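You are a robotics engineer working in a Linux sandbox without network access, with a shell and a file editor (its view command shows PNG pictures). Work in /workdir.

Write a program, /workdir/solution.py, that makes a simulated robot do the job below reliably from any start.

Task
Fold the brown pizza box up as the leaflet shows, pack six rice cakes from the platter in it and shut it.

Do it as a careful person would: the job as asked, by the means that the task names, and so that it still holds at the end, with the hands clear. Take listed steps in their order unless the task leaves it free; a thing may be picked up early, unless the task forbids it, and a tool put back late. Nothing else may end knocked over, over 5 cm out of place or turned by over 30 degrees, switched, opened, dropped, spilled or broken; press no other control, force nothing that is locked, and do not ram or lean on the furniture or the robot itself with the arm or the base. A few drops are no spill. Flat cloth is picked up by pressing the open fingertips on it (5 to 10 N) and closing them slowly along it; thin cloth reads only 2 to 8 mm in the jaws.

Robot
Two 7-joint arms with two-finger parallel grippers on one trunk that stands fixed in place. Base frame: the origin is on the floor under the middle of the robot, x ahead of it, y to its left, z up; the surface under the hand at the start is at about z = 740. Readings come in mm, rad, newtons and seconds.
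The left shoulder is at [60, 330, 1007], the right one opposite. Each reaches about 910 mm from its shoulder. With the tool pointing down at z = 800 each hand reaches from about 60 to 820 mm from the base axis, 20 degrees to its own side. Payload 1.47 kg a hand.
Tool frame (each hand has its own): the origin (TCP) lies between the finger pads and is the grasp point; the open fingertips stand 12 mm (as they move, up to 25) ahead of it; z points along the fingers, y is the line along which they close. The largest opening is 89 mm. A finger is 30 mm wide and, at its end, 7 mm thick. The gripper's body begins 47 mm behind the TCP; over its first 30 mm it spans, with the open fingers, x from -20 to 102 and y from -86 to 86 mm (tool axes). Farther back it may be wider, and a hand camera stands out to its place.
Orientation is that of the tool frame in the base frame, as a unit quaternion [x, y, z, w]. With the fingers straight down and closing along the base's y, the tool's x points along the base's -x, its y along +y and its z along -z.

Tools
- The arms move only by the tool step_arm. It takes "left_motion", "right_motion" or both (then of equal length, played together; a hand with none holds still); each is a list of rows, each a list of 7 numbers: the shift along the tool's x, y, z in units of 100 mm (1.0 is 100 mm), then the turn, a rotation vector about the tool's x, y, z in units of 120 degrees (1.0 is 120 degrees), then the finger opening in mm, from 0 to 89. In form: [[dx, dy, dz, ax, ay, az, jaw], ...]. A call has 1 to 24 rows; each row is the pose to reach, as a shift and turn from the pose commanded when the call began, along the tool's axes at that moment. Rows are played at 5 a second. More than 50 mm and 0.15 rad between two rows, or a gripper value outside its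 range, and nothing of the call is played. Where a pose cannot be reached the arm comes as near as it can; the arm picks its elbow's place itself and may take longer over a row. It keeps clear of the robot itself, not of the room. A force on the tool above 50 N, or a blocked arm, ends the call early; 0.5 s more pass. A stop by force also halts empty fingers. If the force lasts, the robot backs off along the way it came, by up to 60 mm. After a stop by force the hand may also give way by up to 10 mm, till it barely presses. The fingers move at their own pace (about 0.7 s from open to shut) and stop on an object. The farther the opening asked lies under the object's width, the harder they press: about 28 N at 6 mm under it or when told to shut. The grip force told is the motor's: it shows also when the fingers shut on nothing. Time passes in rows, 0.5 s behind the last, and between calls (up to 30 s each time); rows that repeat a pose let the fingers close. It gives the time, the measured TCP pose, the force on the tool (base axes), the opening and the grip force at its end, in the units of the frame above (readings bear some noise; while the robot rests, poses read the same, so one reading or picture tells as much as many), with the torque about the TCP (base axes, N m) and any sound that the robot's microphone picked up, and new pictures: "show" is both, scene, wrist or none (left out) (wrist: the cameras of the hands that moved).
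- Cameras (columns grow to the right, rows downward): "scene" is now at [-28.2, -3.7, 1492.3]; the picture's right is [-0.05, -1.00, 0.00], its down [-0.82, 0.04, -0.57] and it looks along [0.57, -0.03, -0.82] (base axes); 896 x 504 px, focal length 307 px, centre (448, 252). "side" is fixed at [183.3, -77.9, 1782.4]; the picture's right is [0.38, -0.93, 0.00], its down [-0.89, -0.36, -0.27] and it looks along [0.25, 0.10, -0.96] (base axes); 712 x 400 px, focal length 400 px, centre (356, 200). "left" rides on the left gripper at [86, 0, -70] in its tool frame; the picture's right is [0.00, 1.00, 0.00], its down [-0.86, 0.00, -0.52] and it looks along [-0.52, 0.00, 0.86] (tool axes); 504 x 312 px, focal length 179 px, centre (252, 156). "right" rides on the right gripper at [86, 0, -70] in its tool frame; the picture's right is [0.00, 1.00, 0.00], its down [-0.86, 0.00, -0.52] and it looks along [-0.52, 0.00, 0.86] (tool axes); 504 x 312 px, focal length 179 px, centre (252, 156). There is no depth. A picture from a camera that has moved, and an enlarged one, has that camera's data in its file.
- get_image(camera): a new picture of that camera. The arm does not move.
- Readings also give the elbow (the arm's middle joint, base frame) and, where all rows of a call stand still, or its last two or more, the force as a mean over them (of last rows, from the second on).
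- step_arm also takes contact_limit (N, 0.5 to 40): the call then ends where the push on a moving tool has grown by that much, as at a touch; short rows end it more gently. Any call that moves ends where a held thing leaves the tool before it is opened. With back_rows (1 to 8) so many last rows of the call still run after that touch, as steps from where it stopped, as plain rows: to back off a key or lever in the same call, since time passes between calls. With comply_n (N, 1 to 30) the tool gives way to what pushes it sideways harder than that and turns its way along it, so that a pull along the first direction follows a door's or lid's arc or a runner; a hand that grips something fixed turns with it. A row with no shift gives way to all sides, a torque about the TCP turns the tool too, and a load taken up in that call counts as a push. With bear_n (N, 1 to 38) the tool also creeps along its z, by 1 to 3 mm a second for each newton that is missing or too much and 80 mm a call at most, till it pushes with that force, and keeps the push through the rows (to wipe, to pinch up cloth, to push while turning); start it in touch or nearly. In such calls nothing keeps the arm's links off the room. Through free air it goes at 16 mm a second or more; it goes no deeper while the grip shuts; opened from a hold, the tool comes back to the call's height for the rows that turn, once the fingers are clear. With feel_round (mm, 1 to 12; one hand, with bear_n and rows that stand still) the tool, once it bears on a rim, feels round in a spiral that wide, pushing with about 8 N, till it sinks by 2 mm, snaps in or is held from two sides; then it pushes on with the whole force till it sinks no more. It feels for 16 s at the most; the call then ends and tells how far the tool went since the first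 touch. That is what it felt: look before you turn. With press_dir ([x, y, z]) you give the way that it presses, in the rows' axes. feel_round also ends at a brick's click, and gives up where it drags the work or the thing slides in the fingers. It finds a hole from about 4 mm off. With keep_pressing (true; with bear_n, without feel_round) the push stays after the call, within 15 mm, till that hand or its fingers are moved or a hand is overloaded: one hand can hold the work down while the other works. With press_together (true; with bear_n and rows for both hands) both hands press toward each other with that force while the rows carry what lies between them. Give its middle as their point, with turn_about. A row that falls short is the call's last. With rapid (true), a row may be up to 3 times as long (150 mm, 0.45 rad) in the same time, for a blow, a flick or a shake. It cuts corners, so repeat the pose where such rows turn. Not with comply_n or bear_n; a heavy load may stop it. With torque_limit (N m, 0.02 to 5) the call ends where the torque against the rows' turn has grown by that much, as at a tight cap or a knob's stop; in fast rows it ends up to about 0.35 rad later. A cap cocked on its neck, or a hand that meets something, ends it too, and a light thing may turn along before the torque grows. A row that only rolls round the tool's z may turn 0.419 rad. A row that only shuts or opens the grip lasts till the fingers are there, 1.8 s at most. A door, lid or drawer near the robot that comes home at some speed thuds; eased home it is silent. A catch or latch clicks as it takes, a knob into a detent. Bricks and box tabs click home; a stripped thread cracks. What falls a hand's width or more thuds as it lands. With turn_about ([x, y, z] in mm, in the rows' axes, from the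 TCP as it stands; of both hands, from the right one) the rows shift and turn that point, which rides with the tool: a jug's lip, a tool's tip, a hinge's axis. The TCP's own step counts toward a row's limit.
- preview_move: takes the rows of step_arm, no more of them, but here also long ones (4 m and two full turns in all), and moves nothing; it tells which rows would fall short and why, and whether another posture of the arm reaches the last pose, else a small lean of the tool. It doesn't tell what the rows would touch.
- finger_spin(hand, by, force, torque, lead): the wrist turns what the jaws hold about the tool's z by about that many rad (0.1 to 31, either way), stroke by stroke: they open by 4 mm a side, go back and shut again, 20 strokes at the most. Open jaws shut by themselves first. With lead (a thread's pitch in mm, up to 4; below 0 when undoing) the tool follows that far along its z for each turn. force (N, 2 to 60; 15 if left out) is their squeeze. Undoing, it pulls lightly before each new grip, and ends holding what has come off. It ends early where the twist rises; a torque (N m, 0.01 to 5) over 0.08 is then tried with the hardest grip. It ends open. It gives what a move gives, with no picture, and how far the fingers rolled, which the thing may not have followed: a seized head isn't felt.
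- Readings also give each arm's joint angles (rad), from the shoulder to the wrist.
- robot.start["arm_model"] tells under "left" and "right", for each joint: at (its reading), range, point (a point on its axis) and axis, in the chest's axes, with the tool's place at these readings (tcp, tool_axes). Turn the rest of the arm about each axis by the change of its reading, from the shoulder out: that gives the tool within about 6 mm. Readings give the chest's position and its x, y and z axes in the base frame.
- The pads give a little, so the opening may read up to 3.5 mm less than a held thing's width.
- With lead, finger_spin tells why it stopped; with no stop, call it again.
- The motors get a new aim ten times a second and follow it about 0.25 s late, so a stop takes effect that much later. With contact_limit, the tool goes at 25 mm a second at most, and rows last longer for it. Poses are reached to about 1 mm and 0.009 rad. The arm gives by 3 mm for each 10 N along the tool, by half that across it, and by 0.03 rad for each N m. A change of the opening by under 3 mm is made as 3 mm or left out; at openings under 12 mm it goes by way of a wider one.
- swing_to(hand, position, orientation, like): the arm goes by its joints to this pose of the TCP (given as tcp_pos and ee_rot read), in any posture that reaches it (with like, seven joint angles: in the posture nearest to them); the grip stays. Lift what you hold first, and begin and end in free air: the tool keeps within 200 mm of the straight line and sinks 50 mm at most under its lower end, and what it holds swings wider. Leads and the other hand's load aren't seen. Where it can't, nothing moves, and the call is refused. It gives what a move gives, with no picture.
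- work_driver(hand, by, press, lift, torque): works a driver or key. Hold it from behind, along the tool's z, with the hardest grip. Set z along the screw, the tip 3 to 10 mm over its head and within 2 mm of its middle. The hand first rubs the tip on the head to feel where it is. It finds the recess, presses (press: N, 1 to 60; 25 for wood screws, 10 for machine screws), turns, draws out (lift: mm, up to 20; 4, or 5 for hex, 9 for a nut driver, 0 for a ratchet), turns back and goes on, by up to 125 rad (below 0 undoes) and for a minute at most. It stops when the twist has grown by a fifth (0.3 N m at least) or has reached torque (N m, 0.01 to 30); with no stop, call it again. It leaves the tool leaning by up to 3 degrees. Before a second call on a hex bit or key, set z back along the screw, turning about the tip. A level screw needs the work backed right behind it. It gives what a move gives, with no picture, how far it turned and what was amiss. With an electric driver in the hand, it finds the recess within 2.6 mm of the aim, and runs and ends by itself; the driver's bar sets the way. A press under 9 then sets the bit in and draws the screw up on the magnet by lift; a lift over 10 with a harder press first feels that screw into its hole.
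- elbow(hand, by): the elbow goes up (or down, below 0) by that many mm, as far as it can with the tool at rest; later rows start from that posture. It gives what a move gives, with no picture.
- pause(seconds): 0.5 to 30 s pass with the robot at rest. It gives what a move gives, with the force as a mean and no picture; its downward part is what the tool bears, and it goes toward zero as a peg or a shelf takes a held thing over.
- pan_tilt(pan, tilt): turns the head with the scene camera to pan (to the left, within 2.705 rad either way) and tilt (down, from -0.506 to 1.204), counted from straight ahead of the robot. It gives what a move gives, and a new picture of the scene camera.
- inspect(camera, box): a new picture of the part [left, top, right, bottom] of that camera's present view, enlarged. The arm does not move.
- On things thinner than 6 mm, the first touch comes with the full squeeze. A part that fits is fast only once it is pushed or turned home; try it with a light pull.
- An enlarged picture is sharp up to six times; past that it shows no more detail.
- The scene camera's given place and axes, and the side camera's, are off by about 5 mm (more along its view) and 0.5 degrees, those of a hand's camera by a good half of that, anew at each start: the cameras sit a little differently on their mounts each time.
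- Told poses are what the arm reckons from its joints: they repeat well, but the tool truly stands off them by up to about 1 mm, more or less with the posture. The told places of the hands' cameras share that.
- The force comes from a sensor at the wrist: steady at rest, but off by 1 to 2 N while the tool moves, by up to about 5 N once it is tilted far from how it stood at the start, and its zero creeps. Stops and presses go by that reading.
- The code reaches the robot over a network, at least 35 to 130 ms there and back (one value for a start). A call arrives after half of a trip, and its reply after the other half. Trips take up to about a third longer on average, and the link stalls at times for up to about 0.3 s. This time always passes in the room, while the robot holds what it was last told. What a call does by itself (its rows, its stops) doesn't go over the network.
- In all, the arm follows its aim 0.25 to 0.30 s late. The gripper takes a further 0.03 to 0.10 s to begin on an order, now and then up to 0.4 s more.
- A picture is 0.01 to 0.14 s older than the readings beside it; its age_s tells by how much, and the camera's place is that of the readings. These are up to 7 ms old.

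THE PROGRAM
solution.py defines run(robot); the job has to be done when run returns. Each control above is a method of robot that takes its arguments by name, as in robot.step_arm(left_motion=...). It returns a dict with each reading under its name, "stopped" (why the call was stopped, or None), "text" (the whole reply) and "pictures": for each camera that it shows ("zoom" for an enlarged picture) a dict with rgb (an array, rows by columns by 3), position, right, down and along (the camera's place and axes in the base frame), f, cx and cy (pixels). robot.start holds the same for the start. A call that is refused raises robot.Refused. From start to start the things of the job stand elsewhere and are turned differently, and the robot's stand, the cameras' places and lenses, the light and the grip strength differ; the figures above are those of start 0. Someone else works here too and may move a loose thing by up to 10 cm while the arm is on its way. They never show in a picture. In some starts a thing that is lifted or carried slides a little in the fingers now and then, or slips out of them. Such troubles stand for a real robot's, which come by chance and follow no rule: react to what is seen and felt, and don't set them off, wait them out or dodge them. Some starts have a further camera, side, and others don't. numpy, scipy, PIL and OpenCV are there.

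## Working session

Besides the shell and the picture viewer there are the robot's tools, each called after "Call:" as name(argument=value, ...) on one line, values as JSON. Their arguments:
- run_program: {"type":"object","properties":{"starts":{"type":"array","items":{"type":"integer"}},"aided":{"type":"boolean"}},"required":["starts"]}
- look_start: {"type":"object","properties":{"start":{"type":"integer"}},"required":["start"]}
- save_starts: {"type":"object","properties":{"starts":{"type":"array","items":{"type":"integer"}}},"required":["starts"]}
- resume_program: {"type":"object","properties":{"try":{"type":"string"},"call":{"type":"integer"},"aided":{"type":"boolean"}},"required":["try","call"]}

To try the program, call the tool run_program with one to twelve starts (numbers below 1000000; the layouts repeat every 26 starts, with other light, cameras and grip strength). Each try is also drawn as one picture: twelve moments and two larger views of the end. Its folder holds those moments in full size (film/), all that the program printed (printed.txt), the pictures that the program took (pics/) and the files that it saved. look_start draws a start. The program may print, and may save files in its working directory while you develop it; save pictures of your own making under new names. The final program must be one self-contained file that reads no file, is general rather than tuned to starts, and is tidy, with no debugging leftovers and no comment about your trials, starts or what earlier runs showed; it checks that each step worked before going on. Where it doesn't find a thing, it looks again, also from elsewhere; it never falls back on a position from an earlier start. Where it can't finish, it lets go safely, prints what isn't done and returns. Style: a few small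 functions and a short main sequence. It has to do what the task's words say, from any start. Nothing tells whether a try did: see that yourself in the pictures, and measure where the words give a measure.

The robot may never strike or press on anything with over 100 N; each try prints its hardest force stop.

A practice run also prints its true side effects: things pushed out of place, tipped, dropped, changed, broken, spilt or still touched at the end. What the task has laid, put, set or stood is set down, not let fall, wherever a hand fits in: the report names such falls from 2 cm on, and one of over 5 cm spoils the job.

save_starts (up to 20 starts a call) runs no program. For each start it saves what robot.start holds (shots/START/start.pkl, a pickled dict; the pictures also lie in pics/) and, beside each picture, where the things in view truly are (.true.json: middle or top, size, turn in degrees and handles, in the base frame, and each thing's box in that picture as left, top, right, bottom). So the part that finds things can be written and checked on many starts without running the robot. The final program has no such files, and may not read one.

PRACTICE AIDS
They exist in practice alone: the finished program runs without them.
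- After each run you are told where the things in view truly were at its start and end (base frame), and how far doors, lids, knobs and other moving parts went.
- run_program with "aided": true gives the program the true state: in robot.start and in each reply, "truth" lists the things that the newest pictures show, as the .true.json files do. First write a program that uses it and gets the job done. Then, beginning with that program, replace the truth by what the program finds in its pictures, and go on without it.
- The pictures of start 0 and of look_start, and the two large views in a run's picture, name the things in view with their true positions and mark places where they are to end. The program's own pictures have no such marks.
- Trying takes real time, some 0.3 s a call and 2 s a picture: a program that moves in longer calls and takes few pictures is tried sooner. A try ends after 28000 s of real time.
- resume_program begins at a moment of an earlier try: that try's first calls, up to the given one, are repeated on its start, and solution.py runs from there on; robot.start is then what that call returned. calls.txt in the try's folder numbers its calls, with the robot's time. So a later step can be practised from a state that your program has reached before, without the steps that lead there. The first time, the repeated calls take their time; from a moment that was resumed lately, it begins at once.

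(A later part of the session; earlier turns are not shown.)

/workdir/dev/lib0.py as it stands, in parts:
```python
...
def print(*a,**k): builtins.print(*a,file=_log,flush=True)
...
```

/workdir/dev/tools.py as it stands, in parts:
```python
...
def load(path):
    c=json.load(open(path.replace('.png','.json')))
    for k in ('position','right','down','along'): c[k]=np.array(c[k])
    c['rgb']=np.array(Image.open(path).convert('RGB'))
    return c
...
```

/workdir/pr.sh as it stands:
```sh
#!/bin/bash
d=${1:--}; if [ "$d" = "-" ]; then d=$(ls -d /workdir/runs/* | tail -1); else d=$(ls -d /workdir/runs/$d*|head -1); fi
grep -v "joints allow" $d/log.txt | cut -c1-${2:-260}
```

```bash
cd /workdir; for d in $(ls runs | tail -3); do echo $d; ./pr.sh $d 200; done; ls -l --time-style=full-iso runs/*/film.png | tail -3
```

```text
014_start0
     dragged box=([405.0, 118.0, 741.0], 1.0, 0)
hold l p=[393.6 180.1 766.1] e=[ 3.5  0.7 12.1] F=[-5.9  1.7 29. ] w=0.0 g=22.6  
th95 r p=[302.8  97.5 800.3] e=[-2.3 -0.5 -0.4] F=[-3.9 -1.  -1.1] w=0.0 g=21.6  
     at95 box=([406.0, 118.0, 741.0], 1.0, 0) nS=90
rel r p=[262.1  97.8 770.7] e=[ 0.4 -0.2  0.5] F=[-0.2 -0.5  0. ] w=0.0 g=22.9  
     rel95 box=([406.0, 118.0, 741.0], 1.0, 0) nS=45
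th120 r p=[318.3  97.3 797.2] e=[-2.4 -0.7  0.4] F=[-4.4 -2.3  1.3] w=0.0 g=22.2  
     at120 box=([407.0, 118.0, 741.0], 1.0, 0) nS=115
rel r p=[271.2  98.2 779.2] e=[0.2 0.2 0.3] F=[-0.5 -0.6  0. ] w=0.0 g=22.7  
     rel120 box=([407.0, 118.0, 741.0], 1.0, 0) nS=58
th145 r p=[329.8  98.5 789.9] e=[-3.5  0.5  2.9] F=[-6.5 -3.4  5.5] w=0.0 g=21.9  
     at145 box=([407.0, 118.0, 741.0], 1.0, 0) nBE=-4 nFE=-4 nS=137
rel r p=[281.2  97.9 789.1] e=[ 0.1 -0.1  0.4] F=[ 0.1 -0.7  0. ] w=0.0 g=22.8  
     rel145 box=([407.0, 118.0, 741.0], 1.0, 0) nS=70
th170 r p=[335.6  98.6 783.8] e=[-4.1  0.6 10.5] F=[-13.6 -10.3  23.1] w=0.0 g=21.9  
     at170 box=([407.0, 118.0, 741.0], 1.0, 0) nBE=-37 nFE=-37 nS=150
rel r p=[293.7  98.  797.6] e=[0.2 0.  0.9] F=[ 0.4 -0.1  0.3] w=0.0 g=22.1  
     rel170 box=([408.0, 118.0, 741.0], 1.0, 0) nBE=-28 nFE=-28 nS=81
014_start26
     dragged box=([463.0, 117.0, 741.0], 0.0, 0)
hold l p=[257.5 146.7 900.3] e=[-190.6  -31.7  146.3] F=[ 0.  -0.4  0.7] w=0.0 g=18.5  
th95 r p=[ 442.3 -352.7  942.1] e=[  79.2 -449.7  141.4] F=[ 0.3 -0.5 -0.3] w=0.0 g=17.7  
     at95 box=([463.0, 117.0, 741.0], 0.0, 0)
wait r p=[ 442.3 -352.   942. ] e=[  79.2 -449.   141.3] F=[ 0.2 -0.4  0.1] w=0.0 g=18.2  
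rel r p=[ 471.  -385.5  911.2] e=[ 152.3 -482.5  141. ] F=[-0.1  0.   0. ] w=0.0 g=17.9  
     rel95 box=([463.0, 117.0, 741.0], 0.0, 0)
th95 r p=[ 441.9 -352.3  941.6] e=[  78.8 -449.3  140.9] F=[ 0.7 -0.2 -0.1] w=0.0 g=18.2  
     at95 box=([463.0, 117.0, 741.0], 0.0, 0)
rel r p=[ 471.7 -385.9  911.1] e=[ 153.  -482.9  140.9] F=[ 0.1  0.4 -0.2] w=0.0 g=17.8  
     rel95 box=([463.0, 117.0, 741.0], 0.0, 0)
th120 r p=[ 432.6 -341.6  937.7] e=[  54.9 -438.6  140.9] F=[0.1 0.  0. ] w=0.0 g=17.8  
     at120 box=([463.0, 117.0, 741.0], 0.0, 0)
wait r p=[ 432.8 -341.6  937.7] e=[  55.1 -438.6  140.9] F=[0.1 0.1 0. ] w=0.0 g=18.0  
rel r p=[ 465.4 -379.8  919.9] e=[ 138.4 -476.8  141. ] F=[-0.3  0.2  0.1] w=0.0 g=17.7  
     rel120 box=([463.0, 117.0, 741.0], 0.0, 0)
014_start52
     dragged box=([463.0, 117.0, 741.0], 0.0, 0)
hold l p=[304.8 124.  864.7] e=[-143.3  -54.4  110.7] F=[0.  0.1 0.5] w=0.0 g=19.0  
th175 r p=[ 382.4 -297.7  905. ] e=[ -13.8 -394.7  134.8] F=[ 0.4 -0.2  0.2] w=0.0 g=20.7  
     at175 box=([463.0, 117.0, 741.0], 0.0, 0)
rel r p=[ 411.3 -330.9  932.7] e=[  59.1 -427.9  134.8] F=[0.4 0.1 0.5] w=0.0 g=20.1  
     rel175 box=([463.0, 117.0, 741.0], 0.0, 0)
     later box=([463.0, 117.0, 741.0], 0.0, 0)
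-rw-r--r-- 1 agent agent 1419506 1970-01-01 00:00:00.000000000 +0000 runs/014_start0/film.png
-rw-r--r-- 1 agent agent 1246249 1970-01-01 00:00:00.000000000 +0000 runs/014_start26/film.png
-rw-r--r-- 1 agent agent 1293726 1970-01-01 00:00:00.000000000 +0000 runs/014_start52/film.png
```

```bash
cd /workdir; ls; ls dev runs; cat dev/lib0.py; cat dev/e8.py
```

```text
dev
my
pics
pr.sh
runs
sheet.py
shots
solution.py
start0
dev:
e1.py
e2.py
e3.py
e4.py
e5.py
e6.py
e7.py
e8.py
lib0.py
tools.py

runs:
003_start0
004_start0
005_start0
006_start0
007_start0
008_start0
009_start0
010_start0
011_start0
012_start0
014_start0
014_start26
014_start52
import numpy as np, json
from scipy.spatial.transform import Rotation as Ro
np.set_printoptions(precision=1, suppress=True, linewidth=200)
X,Y,Z=np.eye(3)
def rot(ax,deg): return Ro.from_rotvec(np.asarray(ax,float)*np.radians(deg))
DOWN=Ro.from_quat([0,1,0,0])
def V(*a): return np.array(a,float)
class Arms:
    def __init__(s,robot):
        s.robot=robot; s.last=robot.start; s.cmd={}; s.jaw={}
        for h in ('left','right'):
            s.sync(h); s.jaw[h]=min(89,s.last[h+'_gripper_width'])
    def pose(s,h): return np.array(s.last[h+'_tcp_pos'],float),Ro.from_quat(s.last[h+'_ee_rot'])
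    def force(s,h): return np.array(s.last[h+'_wrist_force'],float)
    def sync(s,h): s.cmd[h]=s.pose(h)
    def line(s,h,p=None,R=None,jaw=None,step=40,turn=0.14,start=None,n=None):
        p0,R0=(start or s.cmd[h])[:2]
        p=p0 if p is None else np.asarray(p,float); R=R0 if R is None else R
        if jaw is None: jaw=start[2] if start else s.jaw[h]
        rv=(R0.inv()*R).as_rotvec()
        n=n or max(1,int(np.ceil(max(np.linalg.norm(p-p0)/step,np.linalg.norm(rv)/turn))))
        return [(p0+(p-p0)*k/n,R0*Ro.from_rotvec(rv*k/n),jaw) for k in range(1,n+1)]
    def play(s,left=None,right=None,**kw):
        paths={h:list(p) for h,p in (('left',left),('right',right)) if p}
        n=max(map(len,paths.values()))
        for p in paths.values(): p+= [p[-1]]*(n-len(p))
        for i in range(0,n,24):
            args={}
            for h,path in paths.items():
                p0,R0=s.cmd[h]
                args[h+'_motion']=[[*(R0.inv().apply(p-p0)/100),*((R0.inv()*R).as_rotvec()/np.radians(120)),float(j)] for p,R,j in path[i:i+24]]
            k=dict(kw)
            if i+24<n: k.pop('show',None)
            s.last=s.robot.step_arm(**args,**k)
            for h,path in paths.items():
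                p,R,j=path[i:i+24][-1]; s.cmd[h]=(p,R); s.jaw[h]=j
            if s.last['stopped']:
                for h in paths: s.sync(h)
                break
        return s.last
    def go(s,h,p=None,R=None,jaw=None,step=40,turn=0.14,**kw):
        return s.play(**{h:s.line(h,p,R,jaw,step,turn)},**kw)
    def rep(s,tag,hs=('left','right')):
        r=s.last
        for h in hs:
            p,R=s.pose(h)
            print(f"{tag} t={r['time_s']} {h} p={p} err={p-s.cmd[h][0]} rerr={np.degrees((R*s.cmd[h][1].inv()).as_rotvec())} F={s.force(h)} w={r[h+'_gripper_width']} g={r[h+'_grip_force']} q={np.round(r[h+'_joint angles'],2).tolist()}")
        if r['stopped']: print('   STOPPED',r['stopped'])
        extra=[l for l in r['text'].split('\n') if not l.startswith(('time_s','left_','right_','chest','head'))]
        if extra: print('   ',extra)
def angles(r):
    return {t['name'].replace('brown pizza box','').strip():(t['now'] if 'now' in t else (t.get('centre'),t.get('yaw'),t.get('tilt'))) for t in r.get('truth',[]) if t['name'].startswith('brown') and 'inside' not in t['name']}
def tool(az,ld=0,lean=0):
    return rot(np.cross(Z,V(np.cos(np.radians(ld)),np.sin(np.radians(ld)),0)),lean)*rot(Z,az-180)*DOWN
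def proj(c,P):
    d=np.asarray(P,float)-c['position']; z=d@c['along']
    return np.stack([c['cx']+c['f']*(d@c['right'])/z,c['cy']+c['f']*(d@c['down'])/z],-1)
def zoom(A,P,r,cam='scene'):
    c=A.robot.get_image(camera=cam)['pictures'][cam] if cam in('left','right') else A.cams[cam]
    uv=proj(c,P); k=c['f']*r/((P-c['position'])@c['along']); H,W=c['rgb'].shape[:2]
    b=[max(0,uv[0]-k*W/H),max(0,uv[1]-k),min(W,uv[0]+k*W/H),min(H,uv[1]+k)]
    return A.robot.inspect(camera=cam,box=[int(x) for x in b])
def tip(w): return np.interp(w,[0,15,30,45,60,75,89],[24.2,24.9,24.8,23.4,20.7,17,12.1])
def at(P,R,w,s=0,x=0,out=0):
    """pose that puts the tip edge of finger s (inner face, or out mm outside it) at P"""
    return (np.asarray(P,float)-R.apply([x,s*(w/2+out),tip(w)]),R,w)
def spin(A,h,az0,az1,p1=None):
    p0=A.cmd[h][0]; p1=p0 if p1 is None else p1
    n=int(max(abs(az1-az0)/8,np.linalg.norm(p1-p0)/45))+1
    return [(p0+(p1-p0)*k/n,tool(az0+(az1-az0)*k/n),A.jaw[h]) for k in range(1,n+1)]
def dense(A,h,poses,step=40,turn=0.14):
    out=[]; s=(*A.cmd[h],A.jaw[h])
    for q in poses:
        out+=A.line(h,*q,step=step,turn=turn,start=s); s=q
    return out
def to(A,h,*poses,step=40,turn=0.14,**kw): return A.play(**{h:dense(A,h,poses,step,turn)},**kw)
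def state(A,P,r=150,cam='scene',tag=''):
    a=angles(zoom(A,P,r,cam)); print(tag,'ANG',a); return a
def brief(A,tag,h):
    p,R=A.pose(h); r=A.last
    print(f"{tag} {h[0]} p={p} e={p-A.cmd[h][0]} F={A.force(h)} w={r[h+'_gripper_width']} g={r[h+'_grip_force']}",('STOP '+r['stopped'][:90]) if r['stopped'] else '',[l[:200] for l in r['text'].split('\n') if not l.startswith(('time_s','left_','right_','chest','head','left joints','right joints','stopped'))] or '')
_log=open('log.txt','w')
import builtins
def print(*a,**k): builtins.print(*a,file=_log,flush=True)
SHORT={'left side':'nS','right side':'fS','left front ear':'nFE','right front ear':'fFE','left back ear':'nBE','right back ear':'fBE','front wall':'FW','wall top':'WT','inner wall':'IW','back wall':'BW','lid':'LID','lid flap':'FL','left lid wing':'nW','right lid wing':'fW','':'box'}
def angles(r):
    d={}
    for t in r.get('truth',[]):
        if t['name'].startswith('brown') and 'inside' not in t['name']:
            d[SHORT[t['name'][15:].strip()]]=t['now'] if 'now' in t else (t.get('centre'),t.get('yaw'),t.get('tilt'))
    return d
def fmt(a): return ' '.join(f'{k}={v:.0f}' if k!='box' else f'box={v}' for k,v in sorted(a.items()))
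def state(A,P,r=150,cam='scene',tag=''):
    a=angles(zoom(A,P,r,cam)); print('    ',tag,fmt(a)); return a
def pic(A,cam,tag="",only=None):
    a=angles(A.robot.get_image(camera=cam)); print('    ',tag,fmt(a)); return a
def hold(A,h,P,R,N=25,w=0):
    to(A,h,at(P+Z*25,R,w))
    to(A,h,at(P-Z*8,R,w),step=5,contact_limit=3)
    p=A.cmd[h][0]; A.go(h,p-Z*N/2.4/2,step=3); brief(A,'press',h)
    for i in range(3):
        F=A.force(h); A.go(h,A.cmd[h][0]+V(F[0]/5,F[1]/5,(F[2]-N)/2.6),step=3); brief(A,'press',h)
def rspin(A,azl,pl,azr,pr,n=11):
    P={}
    for h,az,p1 in (('left',azl,pl),('right',azr,pr)):
        p0=A.cmd[h][0]; P[h]=[(p0+(p1-p0)*k/n,tool(180+(az-180)*k/n),0) for k in range(1,n+1)]
    A.play(**P,rapid=True)
def look(A,cam,tag,keys=None):
    a=angles(A.last if cam is None else A.robot.get_image(camera=cam)); print('    ',tag,fmt({k:v for k,v in a.items() if k=='box' or abs(v)>1.5})); return a
def run(robot):
    A=Arms(robot); A.cams=dict(robot.start['pictures'])
    var={307:0,384:1,401:2}[round(A.cams['scene']['f'])]
    B=V(463.3,116.7,740); R=tool(0)
    PL=B+V(0,200,3); PR=B+V(0,-80,3)
    rspin(A,360,PL+Z*60,0,PR+Z*60)
    A.play(left=dense(A,'left',[at(PL+Z*6,R,0)])+[at(PL-Z*4,R,0)]*2+[at(PL-Z*4-X*d,R,0) for d in range(15,100,15)]+[at(PL+Z*30-X*90,R,0)],
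           right=dense(A,'right',[at(PR+Z*6,R,0)])+[at(PR-Z*4,R,0)]*2+[at(PR-Z*4-X*d,R,0) for d in range(15,100,15)]+[at(PR+Z*30-X*90,R,0)])
    a=look(A,'right','dragged'); B[:2]=a['box'][0][:2]
    v=-20; RL=tool(360,70,30); H=B+V(-15,50,3)
    def face(th,s=15):
        lean=np.interp(th,[55,90],[35,0]); t=np.radians(th); g=np.radians(th if th>55 else 55)
        e=V(-86.5-50*np.cos(t)-1.5*np.sin(t),v,1.5+50*np.sin(t)-1.5*np.cos(t))
        return at(B+e-s*V(-np.cos(g),0,np.sin(g)),tool(0,180,lean),0,0,15)
    f0=face(0)
    A.play(left=dense(A,'left',[at(H+V(0,30,25),RL,0),at(H+Z*7,RL,0)]),right=dense(A,'right',[(f0[0]+V(-35,0,40),f0[1],0),(f0[0]+V(-25,0,-3),f0[1],0),(f0[0]+V(-4,0,0),f0[1],0)]))
    A.play(left=[at(H+Z*z-X*x,RL,0) for z,x in ((2,0),(-3,1.5),(-7,3),(-10,4))]); brief(A,'hold','left')
    last=0
    def fold(th,wait=0,back=None):
        nonlocal last
        A.play(right=[face(t) for t in np.r_[np.arange(last,th,8),th]]); brief(A,f'th{th}','right')
        a=look(A,'right',f'at{th}')
        if wait: A.last=robot.pause(seconds=wait); brief(A,f'wait','right')
        B[:2]=a['box'][0][:2]
        last=back or th*0.55-14
        A.play(right=[face(t) for t in np.r_[np.arange(th,last,-8),last]]); brief(A,f'rel','right')
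        a=look(A,'right',f'rel{th}')
    if var==0:
        for th in (95,120,145,170): fold(th)
    if var==1:
        fold(95,6); fold(95); fold(120,3)
    if var==2:
        fold(175)
        A.last=robot.pause(seconds=4); look(A,'right','later')
```

```bash
cd /workdir; ls runs/014_start26; head -c 3000 runs/014_start26/calls.txt; cat dev/tools.py; cat pr.sh sheet.py
```

```text
calls.txt
film
film.png
log.txt
pics
printed.txt
solution.py
1 2.5 s step_arm
2 3.3 s step_arm
3 3.3 s get_image
4 5.5 s step_arm
5 6.9 s step_arm
6 10.1 s step_arm
7 10.2 s get_image
8 16.7 s pause
9 19.1 s step_arm
10 19.1 s get_image
11 21.5 s step_arm
12 21.6 s get_image
13 24.0 s step_arm
14 24.0 s get_image
15 27.0 s step_arm
16 27.1 s get_image
17 30.6 s pause
18 33.2 s step_arm
19 33.2 s get_image
import numpy as np, json, cv2
from PIL import Image
def load(path):
    c=json.load(open(path.replace('.png','.json')))
    for k in ('position','right','down','along'): c[k]=np.array(c[k])
    c['rgb']=np.array(Image.open(path).convert('RGB'))
    return c
def proj(c,P):
    d=np.asarray(P,float)-c['position']; z=d@c['along']
    return np.stack([c['cx']+c['f']*(d@c['right'])/z,c['cy']+c['f']*(d@c['down'])/z],-1)
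def back(c,uv,z):
    uv=np.asarray(uv,float)
    d=c['along']+((uv[...,0:1]-c['cx'])*c['right']+(uv[...,1:2]-c['cy'])*c['down'])/c['f']
    return c['position']+d*((z-c['position'][2])/d[...,2:3])
def top(c,x0,x1,y0,y1,z,s=2):
    xs=x1-(np.arange(int((x1-x0)*s))+.5)/s; ys=y1-(np.arange(int((y1-y0)*s))+.5)/s
    Xg,Yg=np.meshgrid(xs,ys,indexing='ij')
    uv=proj(c,np.stack([Xg,Yg,np.full_like(Xg,z)],-1)).astype(np.float32)-0.5
    return cv2.remap(c['rgb'],uv[...,0],uv[...,1],cv2.INTER_CUBIC)
import glob,os,sys
def sheet(files,out,cols=3,w=640):
    ims=[Image.open(f).convert('RGB') for f in files]
    ims=[im.resize((w,int(im.height*w/im.width))) for im in ims]
    h=max(im.height for im in ims); rows=(len(ims)+cols-1)//cols
    W=np.zeros((rows*h,cols*w,3),np.uint8)
    for i,(im,f) in enumerate(zip(ims,files)):
        a=np.array(im); cv2.putText(a,os.path.basename(f)[:-4],(4,16),0,.55,(255,255,0),2)
        W[(i//cols)*h:(i//cols)*h+a.shape[0],(i%cols)*w:(i%cols+1)*w]=a
    Image.fromarray(W).save(out)
def lastrun(): return sorted(glob.glob('/workdir/runs/*'))[-1]
#!/bin/bash
d=${1:--}; if [ "$d" = "-" ]; then d=$(ls -d /workdir/runs/* | tail -1); else d=$(ls -d /workdir/runs/$d*|head -1); fi
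grep -v "joints allow" $d/log.txt | cut -c1-${2:-260}
import sys; sys.path.insert(0,'/workdir/dev')
from tools import *
a=sys.argv[1:]
run=lastrun() if a[0]=='-' else glob.glob(f'/workdir/runs/{a[0]}*')[0]
fs=sorted(glob.glob(f'{run}/pics/*{a[1] if a[1]!="all" else ""}.png')); fs=[f for f in fs if not os.path.basename(f).startswith('000')]
n=len(fs)
if len(a)>2: fs=eval(f'fs[{a[2]}]')
sheet(fs,'/workdir/my/s.png',int(a[3]) if len(a)>3 else 3,int(a[4]) if len(a)>4 else 560); print(run,n,len(fs))
```

```bash
cd /workdir; head -c 2500 runs/014_start26/log.txt; cat runs/014_start26/printed.txt | head -20; python3 -c "
import pickle
for s in (0,26,52):
    d=pickle.load(open(f'shots/{s}/start.pkl','rb')); print(s,d['left_tcp_pos'],d['right_tcp_pos'],d['left_ee_rot'],d['right_ee_rot'],d['left_joint angles'],d['right_joint angles'],d.get('chest position'))
print(d['arm_model'])
print(d.keys())
"
```

```text
     dragged box=([463.0, 117.0, 741.0], 0.0, 0)
hold l p=[257.5 146.7 900.3] e=[-190.6  -31.7  146.3] F=[ 0.  -0.4  0.7] w=0.0 g=18.5  
th95 r p=[ 442.3 -352.7  942.1] e=[  79.2 -449.7  141.4] F=[ 0.3 -0.5 -0.3] w=0.0 g=17.7  
     at95 box=([463.0, 117.0, 741.0], 0.0, 0)
wait r p=[ 442.3 -352.   942. ] e=[  79.2 -449.   141.3] F=[ 0.2 -0.4  0.1] w=0.0 g=18.2  
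rel r p=[ 471.  -385.5  911.2] e=[ 152.3 -482.5  141. ] F=[-0.1  0.   0. ] w=0.0 g=17.9  
     rel95 box=([463.0, 117.0, 741.0], 0.0, 0)
th95 r p=[ 441.9 -352.3  941.6] e=[  78.8 -449.3  140.9] F=[ 0.7 -0.2 -0.1] w=0.0 g=18.2  
     at95 box=([463.0, 117.0, 741.0], 0.0, 0)
rel r p=[ 471.7 -385.9  911.1] e=[ 153.  -482.9  140.9] F=[ 0.1  0.4 -0.2] w=0.0 g=17.8  
     rel95 box=([463.0, 117.0, 741.0], 0.0, 0)
th120 r p=[ 432.6 -341.6  937.7] e=[  54.9 -438.6  140.9] F=[0.1 0.  0. ] w=0.0 g=17.8  
     at120 box=([463.0, 117.0, 741.0], 0.0, 0)
wait r p=[ 432.8 -341.6  937.7] e=[  55.1 -438.6  140.9] F=[0.1 0.1 0. ] w=0.0 g=18.0  
rel r p=[ 465.4 -379.8  919.9] e=[ 138.4 -476.8  141. ] F=[-0.3  0.2  0.1] w=0.0 g=17.7  
     rel120 box=([463.0, 117.0, 741.0], 0.0, 0)
0 [386.9, 60.1, 1065.4] [434.7, -341.6, 1037.2] [0.0, 1.0, 0.0, 0.0] [-0.001, 1.0, -0.001, 0.0] [0.578, -0.188, 0.099, 1.958, 0.019, 1.37, -2.468] [1.107, -0.628, -0.874, 2.164, -0.475, 1.431, -2.733] [-0.1, -0.0, 1007.1]
26 [385.6, 66.2, 1070.3] [489.5, -433.1, 1002.9] [0.0, 1.0, 0.0, 0.0] [0.0, 1.0, 0.0, 0.0] [0.698, -0.202, -0.016, 1.96, -0.003, 1.384, -2.459] [-1.012, -0.155, 0.733, 2.061, 0.112, 1.199, 2.815] [-0.1, -0.0, 1007.0]
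52 [461.8, 30.2, 1014.7] [436.3, -389.2, 992.9] [0.0, 1.0, 0.0, 0.0] [0.0, 1.0, 0.0, 0.0] [0.433, 0.082, 0.216, 1.808, -0.019, 1.253, -2.487] [-1.004, -0.442, 0.737, 2.276, 0.309, 1.216, 2.716] [-0.0, 0.1, 1007.0]
{'left': {'at': [0.43337, 0.08221, 0.21694, 1.80799, -0.0185, 1.25367, -2.48657], 'range': [[-3.05433, 3.05433], [-2.02458, 2.05949], [-3.05433, 3.05433], [-0.05236, 3.15905], [-3.05433, 3.05433], [-1.65806, 3.10669], [-3.05433, 3.05433]], 'point': [[60.0, 330.0, 0.0], [60.0, 330.0, 0.0], [81.9, 319.9, 292.0], [123.5, 288.2, 287.8], [401.5, 76.3, 254.5], [401.5, 76.3, 254.5], [461.7, 29.9, 157.5]], 'axis': [[0.0, 0.0, -1.0], [0.4199, 0.9076, 0.0], [-0.0746, 0.0345, -0.9966], [0.6048, 0.7962, -0.0177], [-0.7532, 0.579, 0.3122], [0.6095, 0.7928, -0.0001], [0.0002, -0.0001, 1.0]], 'slides': [False, False, False, False, False, False, False], 'tcp': [461.7, 30.0, 7.7], 'tool_axes': [[-1.0, 0.0004, 0.0002], [0.0004, 1.0, 0.0001], [-0.0002, 0.0001, -1.0]]}, 'right': {'at': [-1.00269, -0.44087, 0.73583, 2.27608, 0.3098, 1.21684, 2.71503], 'range': [[-3.05433, 3.05433], [-2.02458, 2.05949], [-3.05433, 3.05433], [-0.05236, 3.15905], [-3.05433, 3.05433], [-1.65806, 3.10669], [-3.05433, 3.05433]], 'point': [[60.0, -330.0, 0.0], [60.0, -330.0, 0.0], [-7.3, -224.6, 265.0], [41.4, -235.3, 281.6], [366.9, -357.4, 232.5], [366.9, -357.4, 232.5], [436.2, -388.9, 135.6]], 'axis': [[0.0, 0.0, 1.0], [0.8429, 0.538, 0.0], [-0.2296, 0.3597, 0.9044], [0.2983, 0.9105, -0.2864], [0.8542, -0.3885, -0.3455], [0.4139, 0.9103, -0.0004], [0.0009, -0.0009, -1.0]], 'slides': [False, False, False, False, False, False, False], 'tcp': [436.3, -389.1, -14.2], 'tool_axes': [[-1.0, 0.0002, -0.0009], [0.0002, 1.0, -0.0009], [0.0009, -0.0009, -1.0]]}}
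dict_keys(['stopped', 'text', 'time_s', 'left_tcp_pos', 'left_ee_rot', 'left_wrist_force', 'left_wrist_torque', 'left_gripper_width', 'left_grip_force', 'left_joint angles', 'left_elbow', 'right_tcp_pos', 'right_ee_rot', 'right_wrist_force', 'right_wrist_torque', 'right_gripper_width', 'right_grip_force', 'right_joint angles', 'right_elbow', 'chest position', 'chest axes', 'head pan, tilt', 'pictures', 'arm_model'])
```

View /workdir/runs/014_start26/film.png

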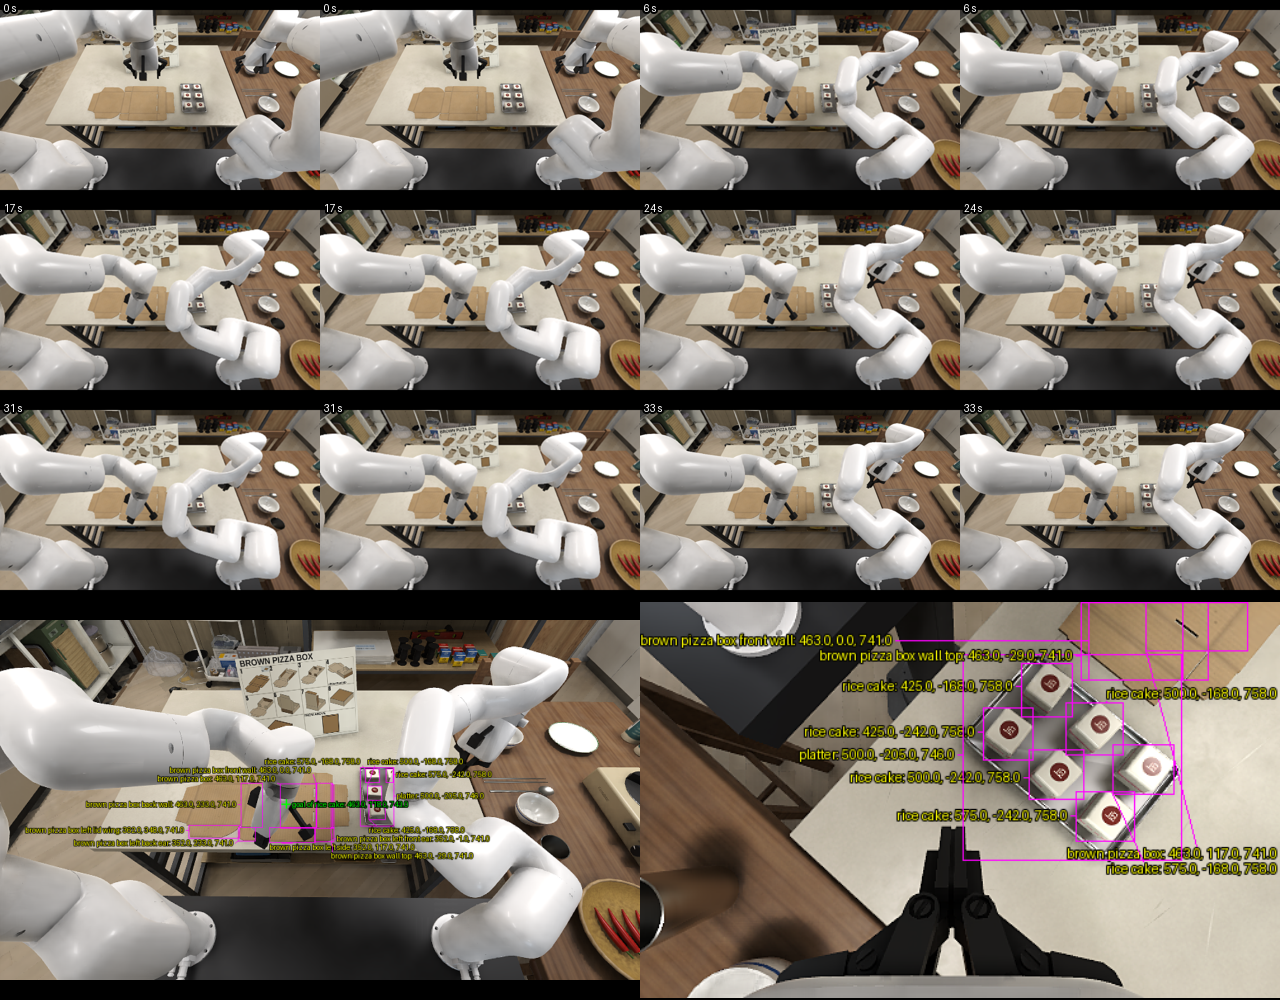

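View /workdir/my/top.png

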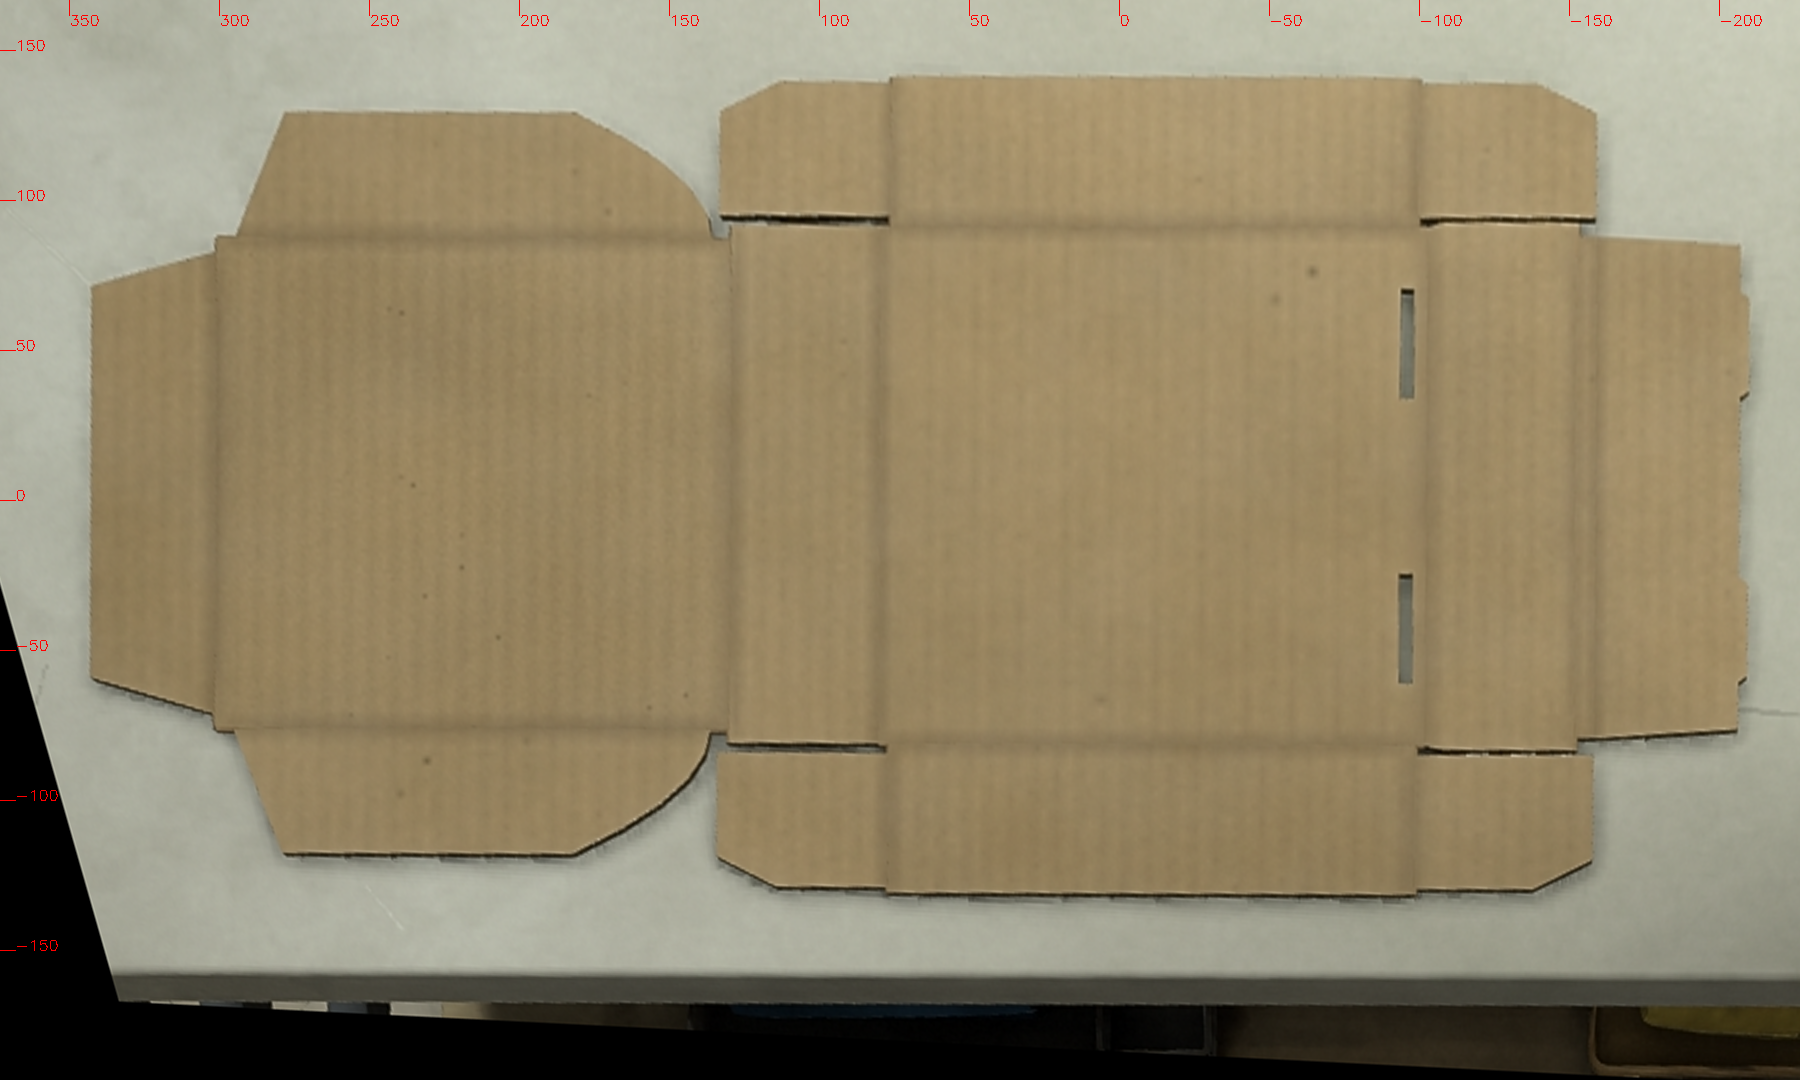

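View /workdir/my/leaf.png

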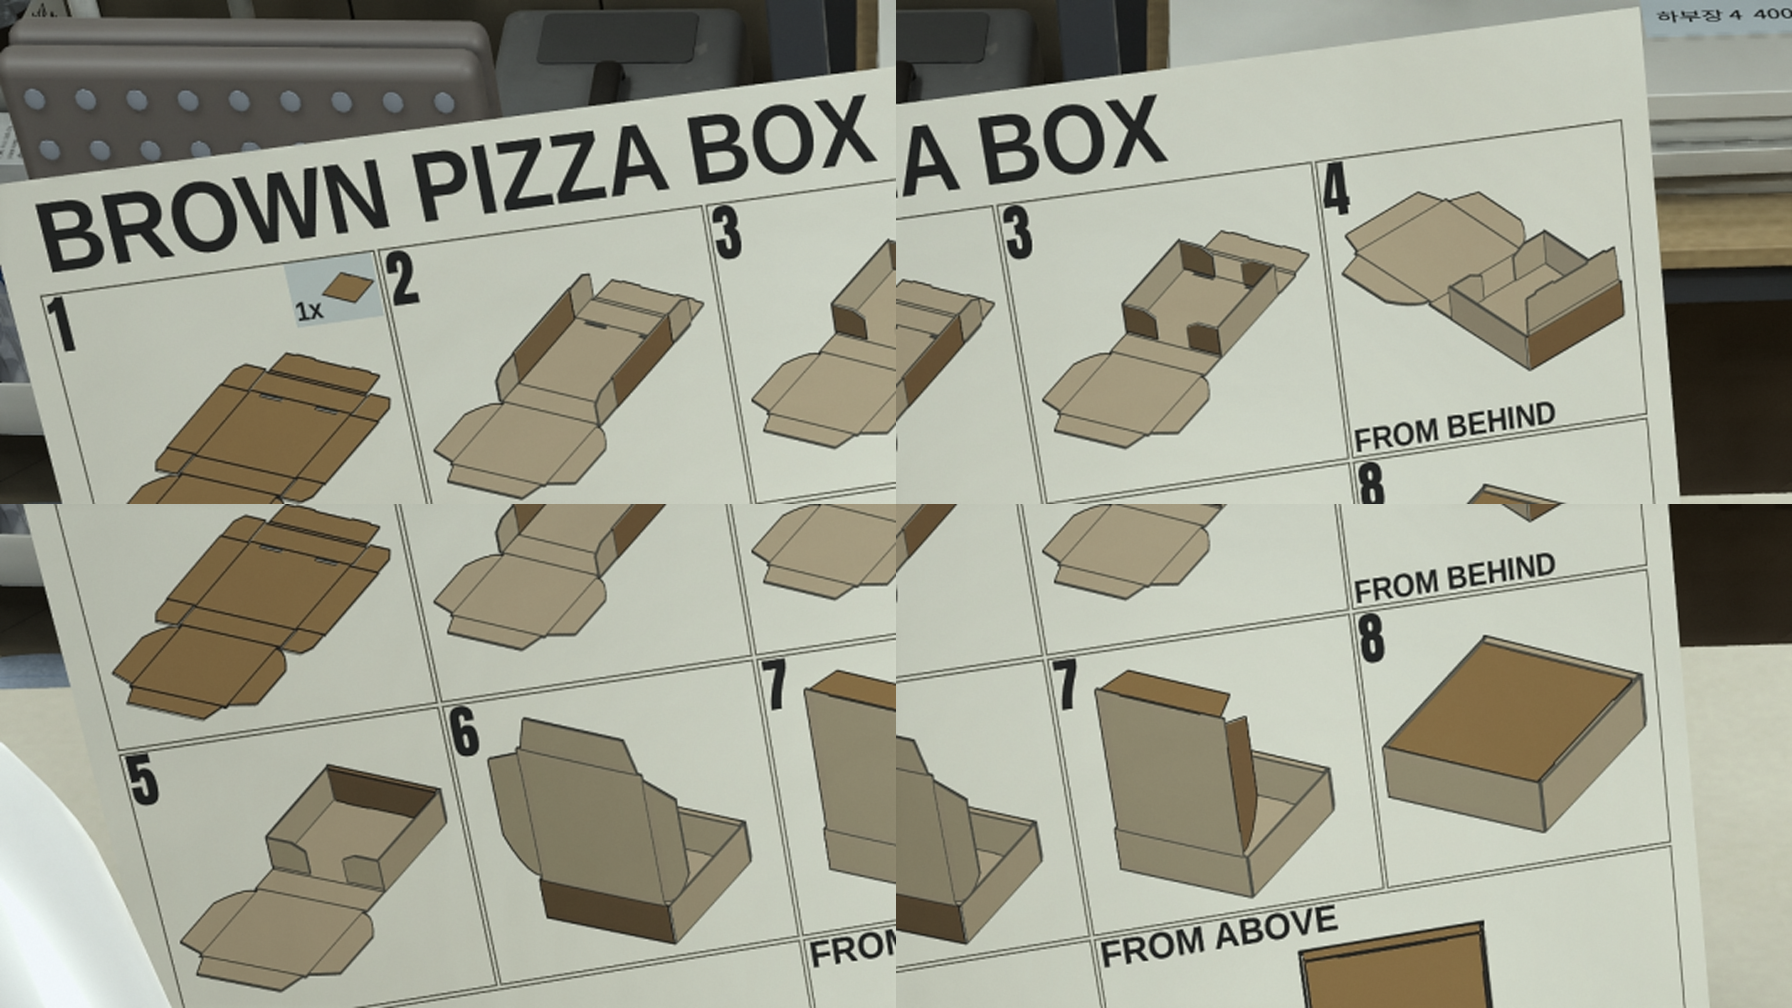

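```bash
cd /workdir; ls my shots/0; python3 - <<'E'
import json,glob
f=sorted(glob.glob('shots/0/*.true.json')+glob.glob('shots/0/pics/*.true.json'))
print(f)
d=json.load(open(f[-1]))
for t in d if isinstance(d,list) else d.get('things',d): print(t)
E
MUJOCO_GL=osmesa python3 -c "
import mujoco
m=mujoco.MjModel.from_xml_string('<mujoco><worldbody><geom size=\"1\"/></worldbody></mujoco>');r=mujoco.Renderer(m);print('osmesa ok')" 2>&1 | tail -1
MUJOCO_GL=egl python3 -c "
import mujoco
m=mujoco.MjModel.from_xml_string('<mujoco><worldbody><geom size=\"1\"/></worldbody></mujoco>');r=mujoco.Renderer(m);print('egl ok')" 2>&1 | tail -1
```

```text
my:
leaf.png
m0.png
m18.png
m9.png
s.png
top.png

shots/0:
pics
start.pkl
['shots/0/pics/000_left.true.json', 'shots/0/pics/000_right.true.json', 'shots/0/pics/000_scene.true.json', 'shots/0/pics/000_side.true.json']
{'name': 'brown pizza box', 'centre': [463.0, 117.0, 741.0], 'size': [173.0, 183.0, 3.0], 'yaw': 0.0, 'tilt': 0, 'foot_top_z': [740.0, 743.0], 'box': [284, 160, 371, 223]}
{'name': 'rice cake', 'centre': [500.0, -242.0, 758.0], 'size': [44.0, 40.0, 28.0], 'yaw': -94.0, 'tilt': 0, 'foot_top_z': [744.0, 772.0], 'box': [448, 206, 470, 227]}
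{'name': 'brown pizza box inside', 'top': [463.0, 118.0, 743.0], 'size': [146.0, 146.0], 'yaw': 0.0}
{'name': 'rice cake', 'centre': [500.0, -168.0, 758.0], 'size': [44.0, 40.0, 28.0], 'yaw': -94.0, 'tilt': 0, 'foot_top_z': [744.0, 772.0], 'box': [422, 196, 443, 217]}
{'name': 'rice cake', 'centre': [575.0, -168.0, 758.0], 'size': [44.0, 40.0, 28.0], 'yaw': -89.0, 'tilt': 0, 'foot_top_z': [744.0, 772.0], 'box': [431, 171, 452, 191]}
{'name': 'rice cake', 'centre': [425.0, -242.0, 758.0], 'size': [44.0, 40.0, 28.0], 'yaw': -87.0, 'tilt': 0, 'foot_top_z': [744.0, 772.0], 'box': [439, 232, 461, 253]}
{'name': 'rice cake', 'centre': [575.0, -242.0, 758.0], 'size': [44.0, 40.0, 28.0], 'yaw': -89.0, 'tilt': 0, 'foot_top_z': [744.0, 772.0], 'box': [457, 181, 479, 201]}
{'name': 'rice cake', 'centre': [425.0, -168.0, 758.0], 'size': [44.0, 40.0, 28.0], 'yaw': -87.0, 'tilt': 0, 'foot_top_z': [744.0, 772.0], 'box': [413, 222, 434, 242]}
{'name': 'brown pizza box left side', 'centre': [352.0, 117.0, 741.0], 'moves': 'turns', 'axis': [0.0, 1.0, 0.0], 'pivot': [377.0, 117.0, 741.0], 'now': 0.0, 'shut_open': [90.0, 0.0], 'box': [277, 198, 346, 240]}
{'name': 'platter', 'centre': [500.0, -205.0, 746.0], 'size': [150.0, 235.0, 12.0], 'yaw': -90.0, 'tilt': 0, 'foot_top_z': [740.0, 752.0], 'box': [404, 164, 485, 263]}
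{'name': 'brown pizza box left front ear', 'centre': [352.0, -1.0, 741.0], 'handles': [[362.0, -23.0, 741.0]], 'moves': 'turns', 'axis': [-1.0, 0.0, 0.0], 'pivot': [351.0, 29.0, 741.0], 'now': -0.0, 'shut_open': [90.0, 0.0], 'box': [339, 224, 366, 245]}
{'name': 'brown pizza box front wall', 'centre': [463.0, 0.0, 741.0], 'moves': 'turns', 'axis': [-1.0, 0.0, 0.0], 'pivot': [463.0, 25.0, 741.0], 'now': -0.0, 'shut_open': [90.0, 0.0], 'box': [347, 166, 389, 231]}
{'name': 'brown pizza box wall top', 'centre': [463.0, -29.0, 741.0], 'moves': 'turns', 'axis': [-1.0, 0.0, 0.0], 'pivot': [463.0, -25.0, 741.0], 'now': -0.0, 'shut_open': [90.0, 0.0], 'box': [365, 173, 390, 230]}
{'name': 'brown pizza box inner wall', 'centre': [463.0, -56.0, 741.0], 'handles': [[463.0, -73.0, 741.0]], 'moves': 'turns', 'axis': [-1.0, 0.0, 0.0], 'pivot': [463.0, -32.0, 741.0], 'now': 0.0, 'shut_open': [90.0, 0.0], 'box': [368, 174, 406, 236]}
{'name': 'brown pizza box left back ear', 'centre': [352.0, 233.0, 741.0], 'handles': [[362.0, 254.0, 741.0]], 'moves': 'turns', 'axis': [1.0, 0.0, 0.0], 'pivot': [351.0, 205.0, 741.0], 'now': 0.0, 'shut_open': [90.0, 0.0], 'box': [260, 192, 285, 214]}
{'name': 'brown pizza box back wall', 'centre': [463.0, 233.0, 741.0], 'moves': 'turns', 'axis': [1.0, 0.0, 0.0], 'pivot': [463.0, 208.0, 741.0], 'now': -0.0, 'shut_open': [90.0, 0.0], 'box': [267, 177, 294, 198]}
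AttributeError: 'NoneType' object has no attribute 'glGetError'
AttributeError: 'NoneType' object has no attribute 'eglQueryString'
```

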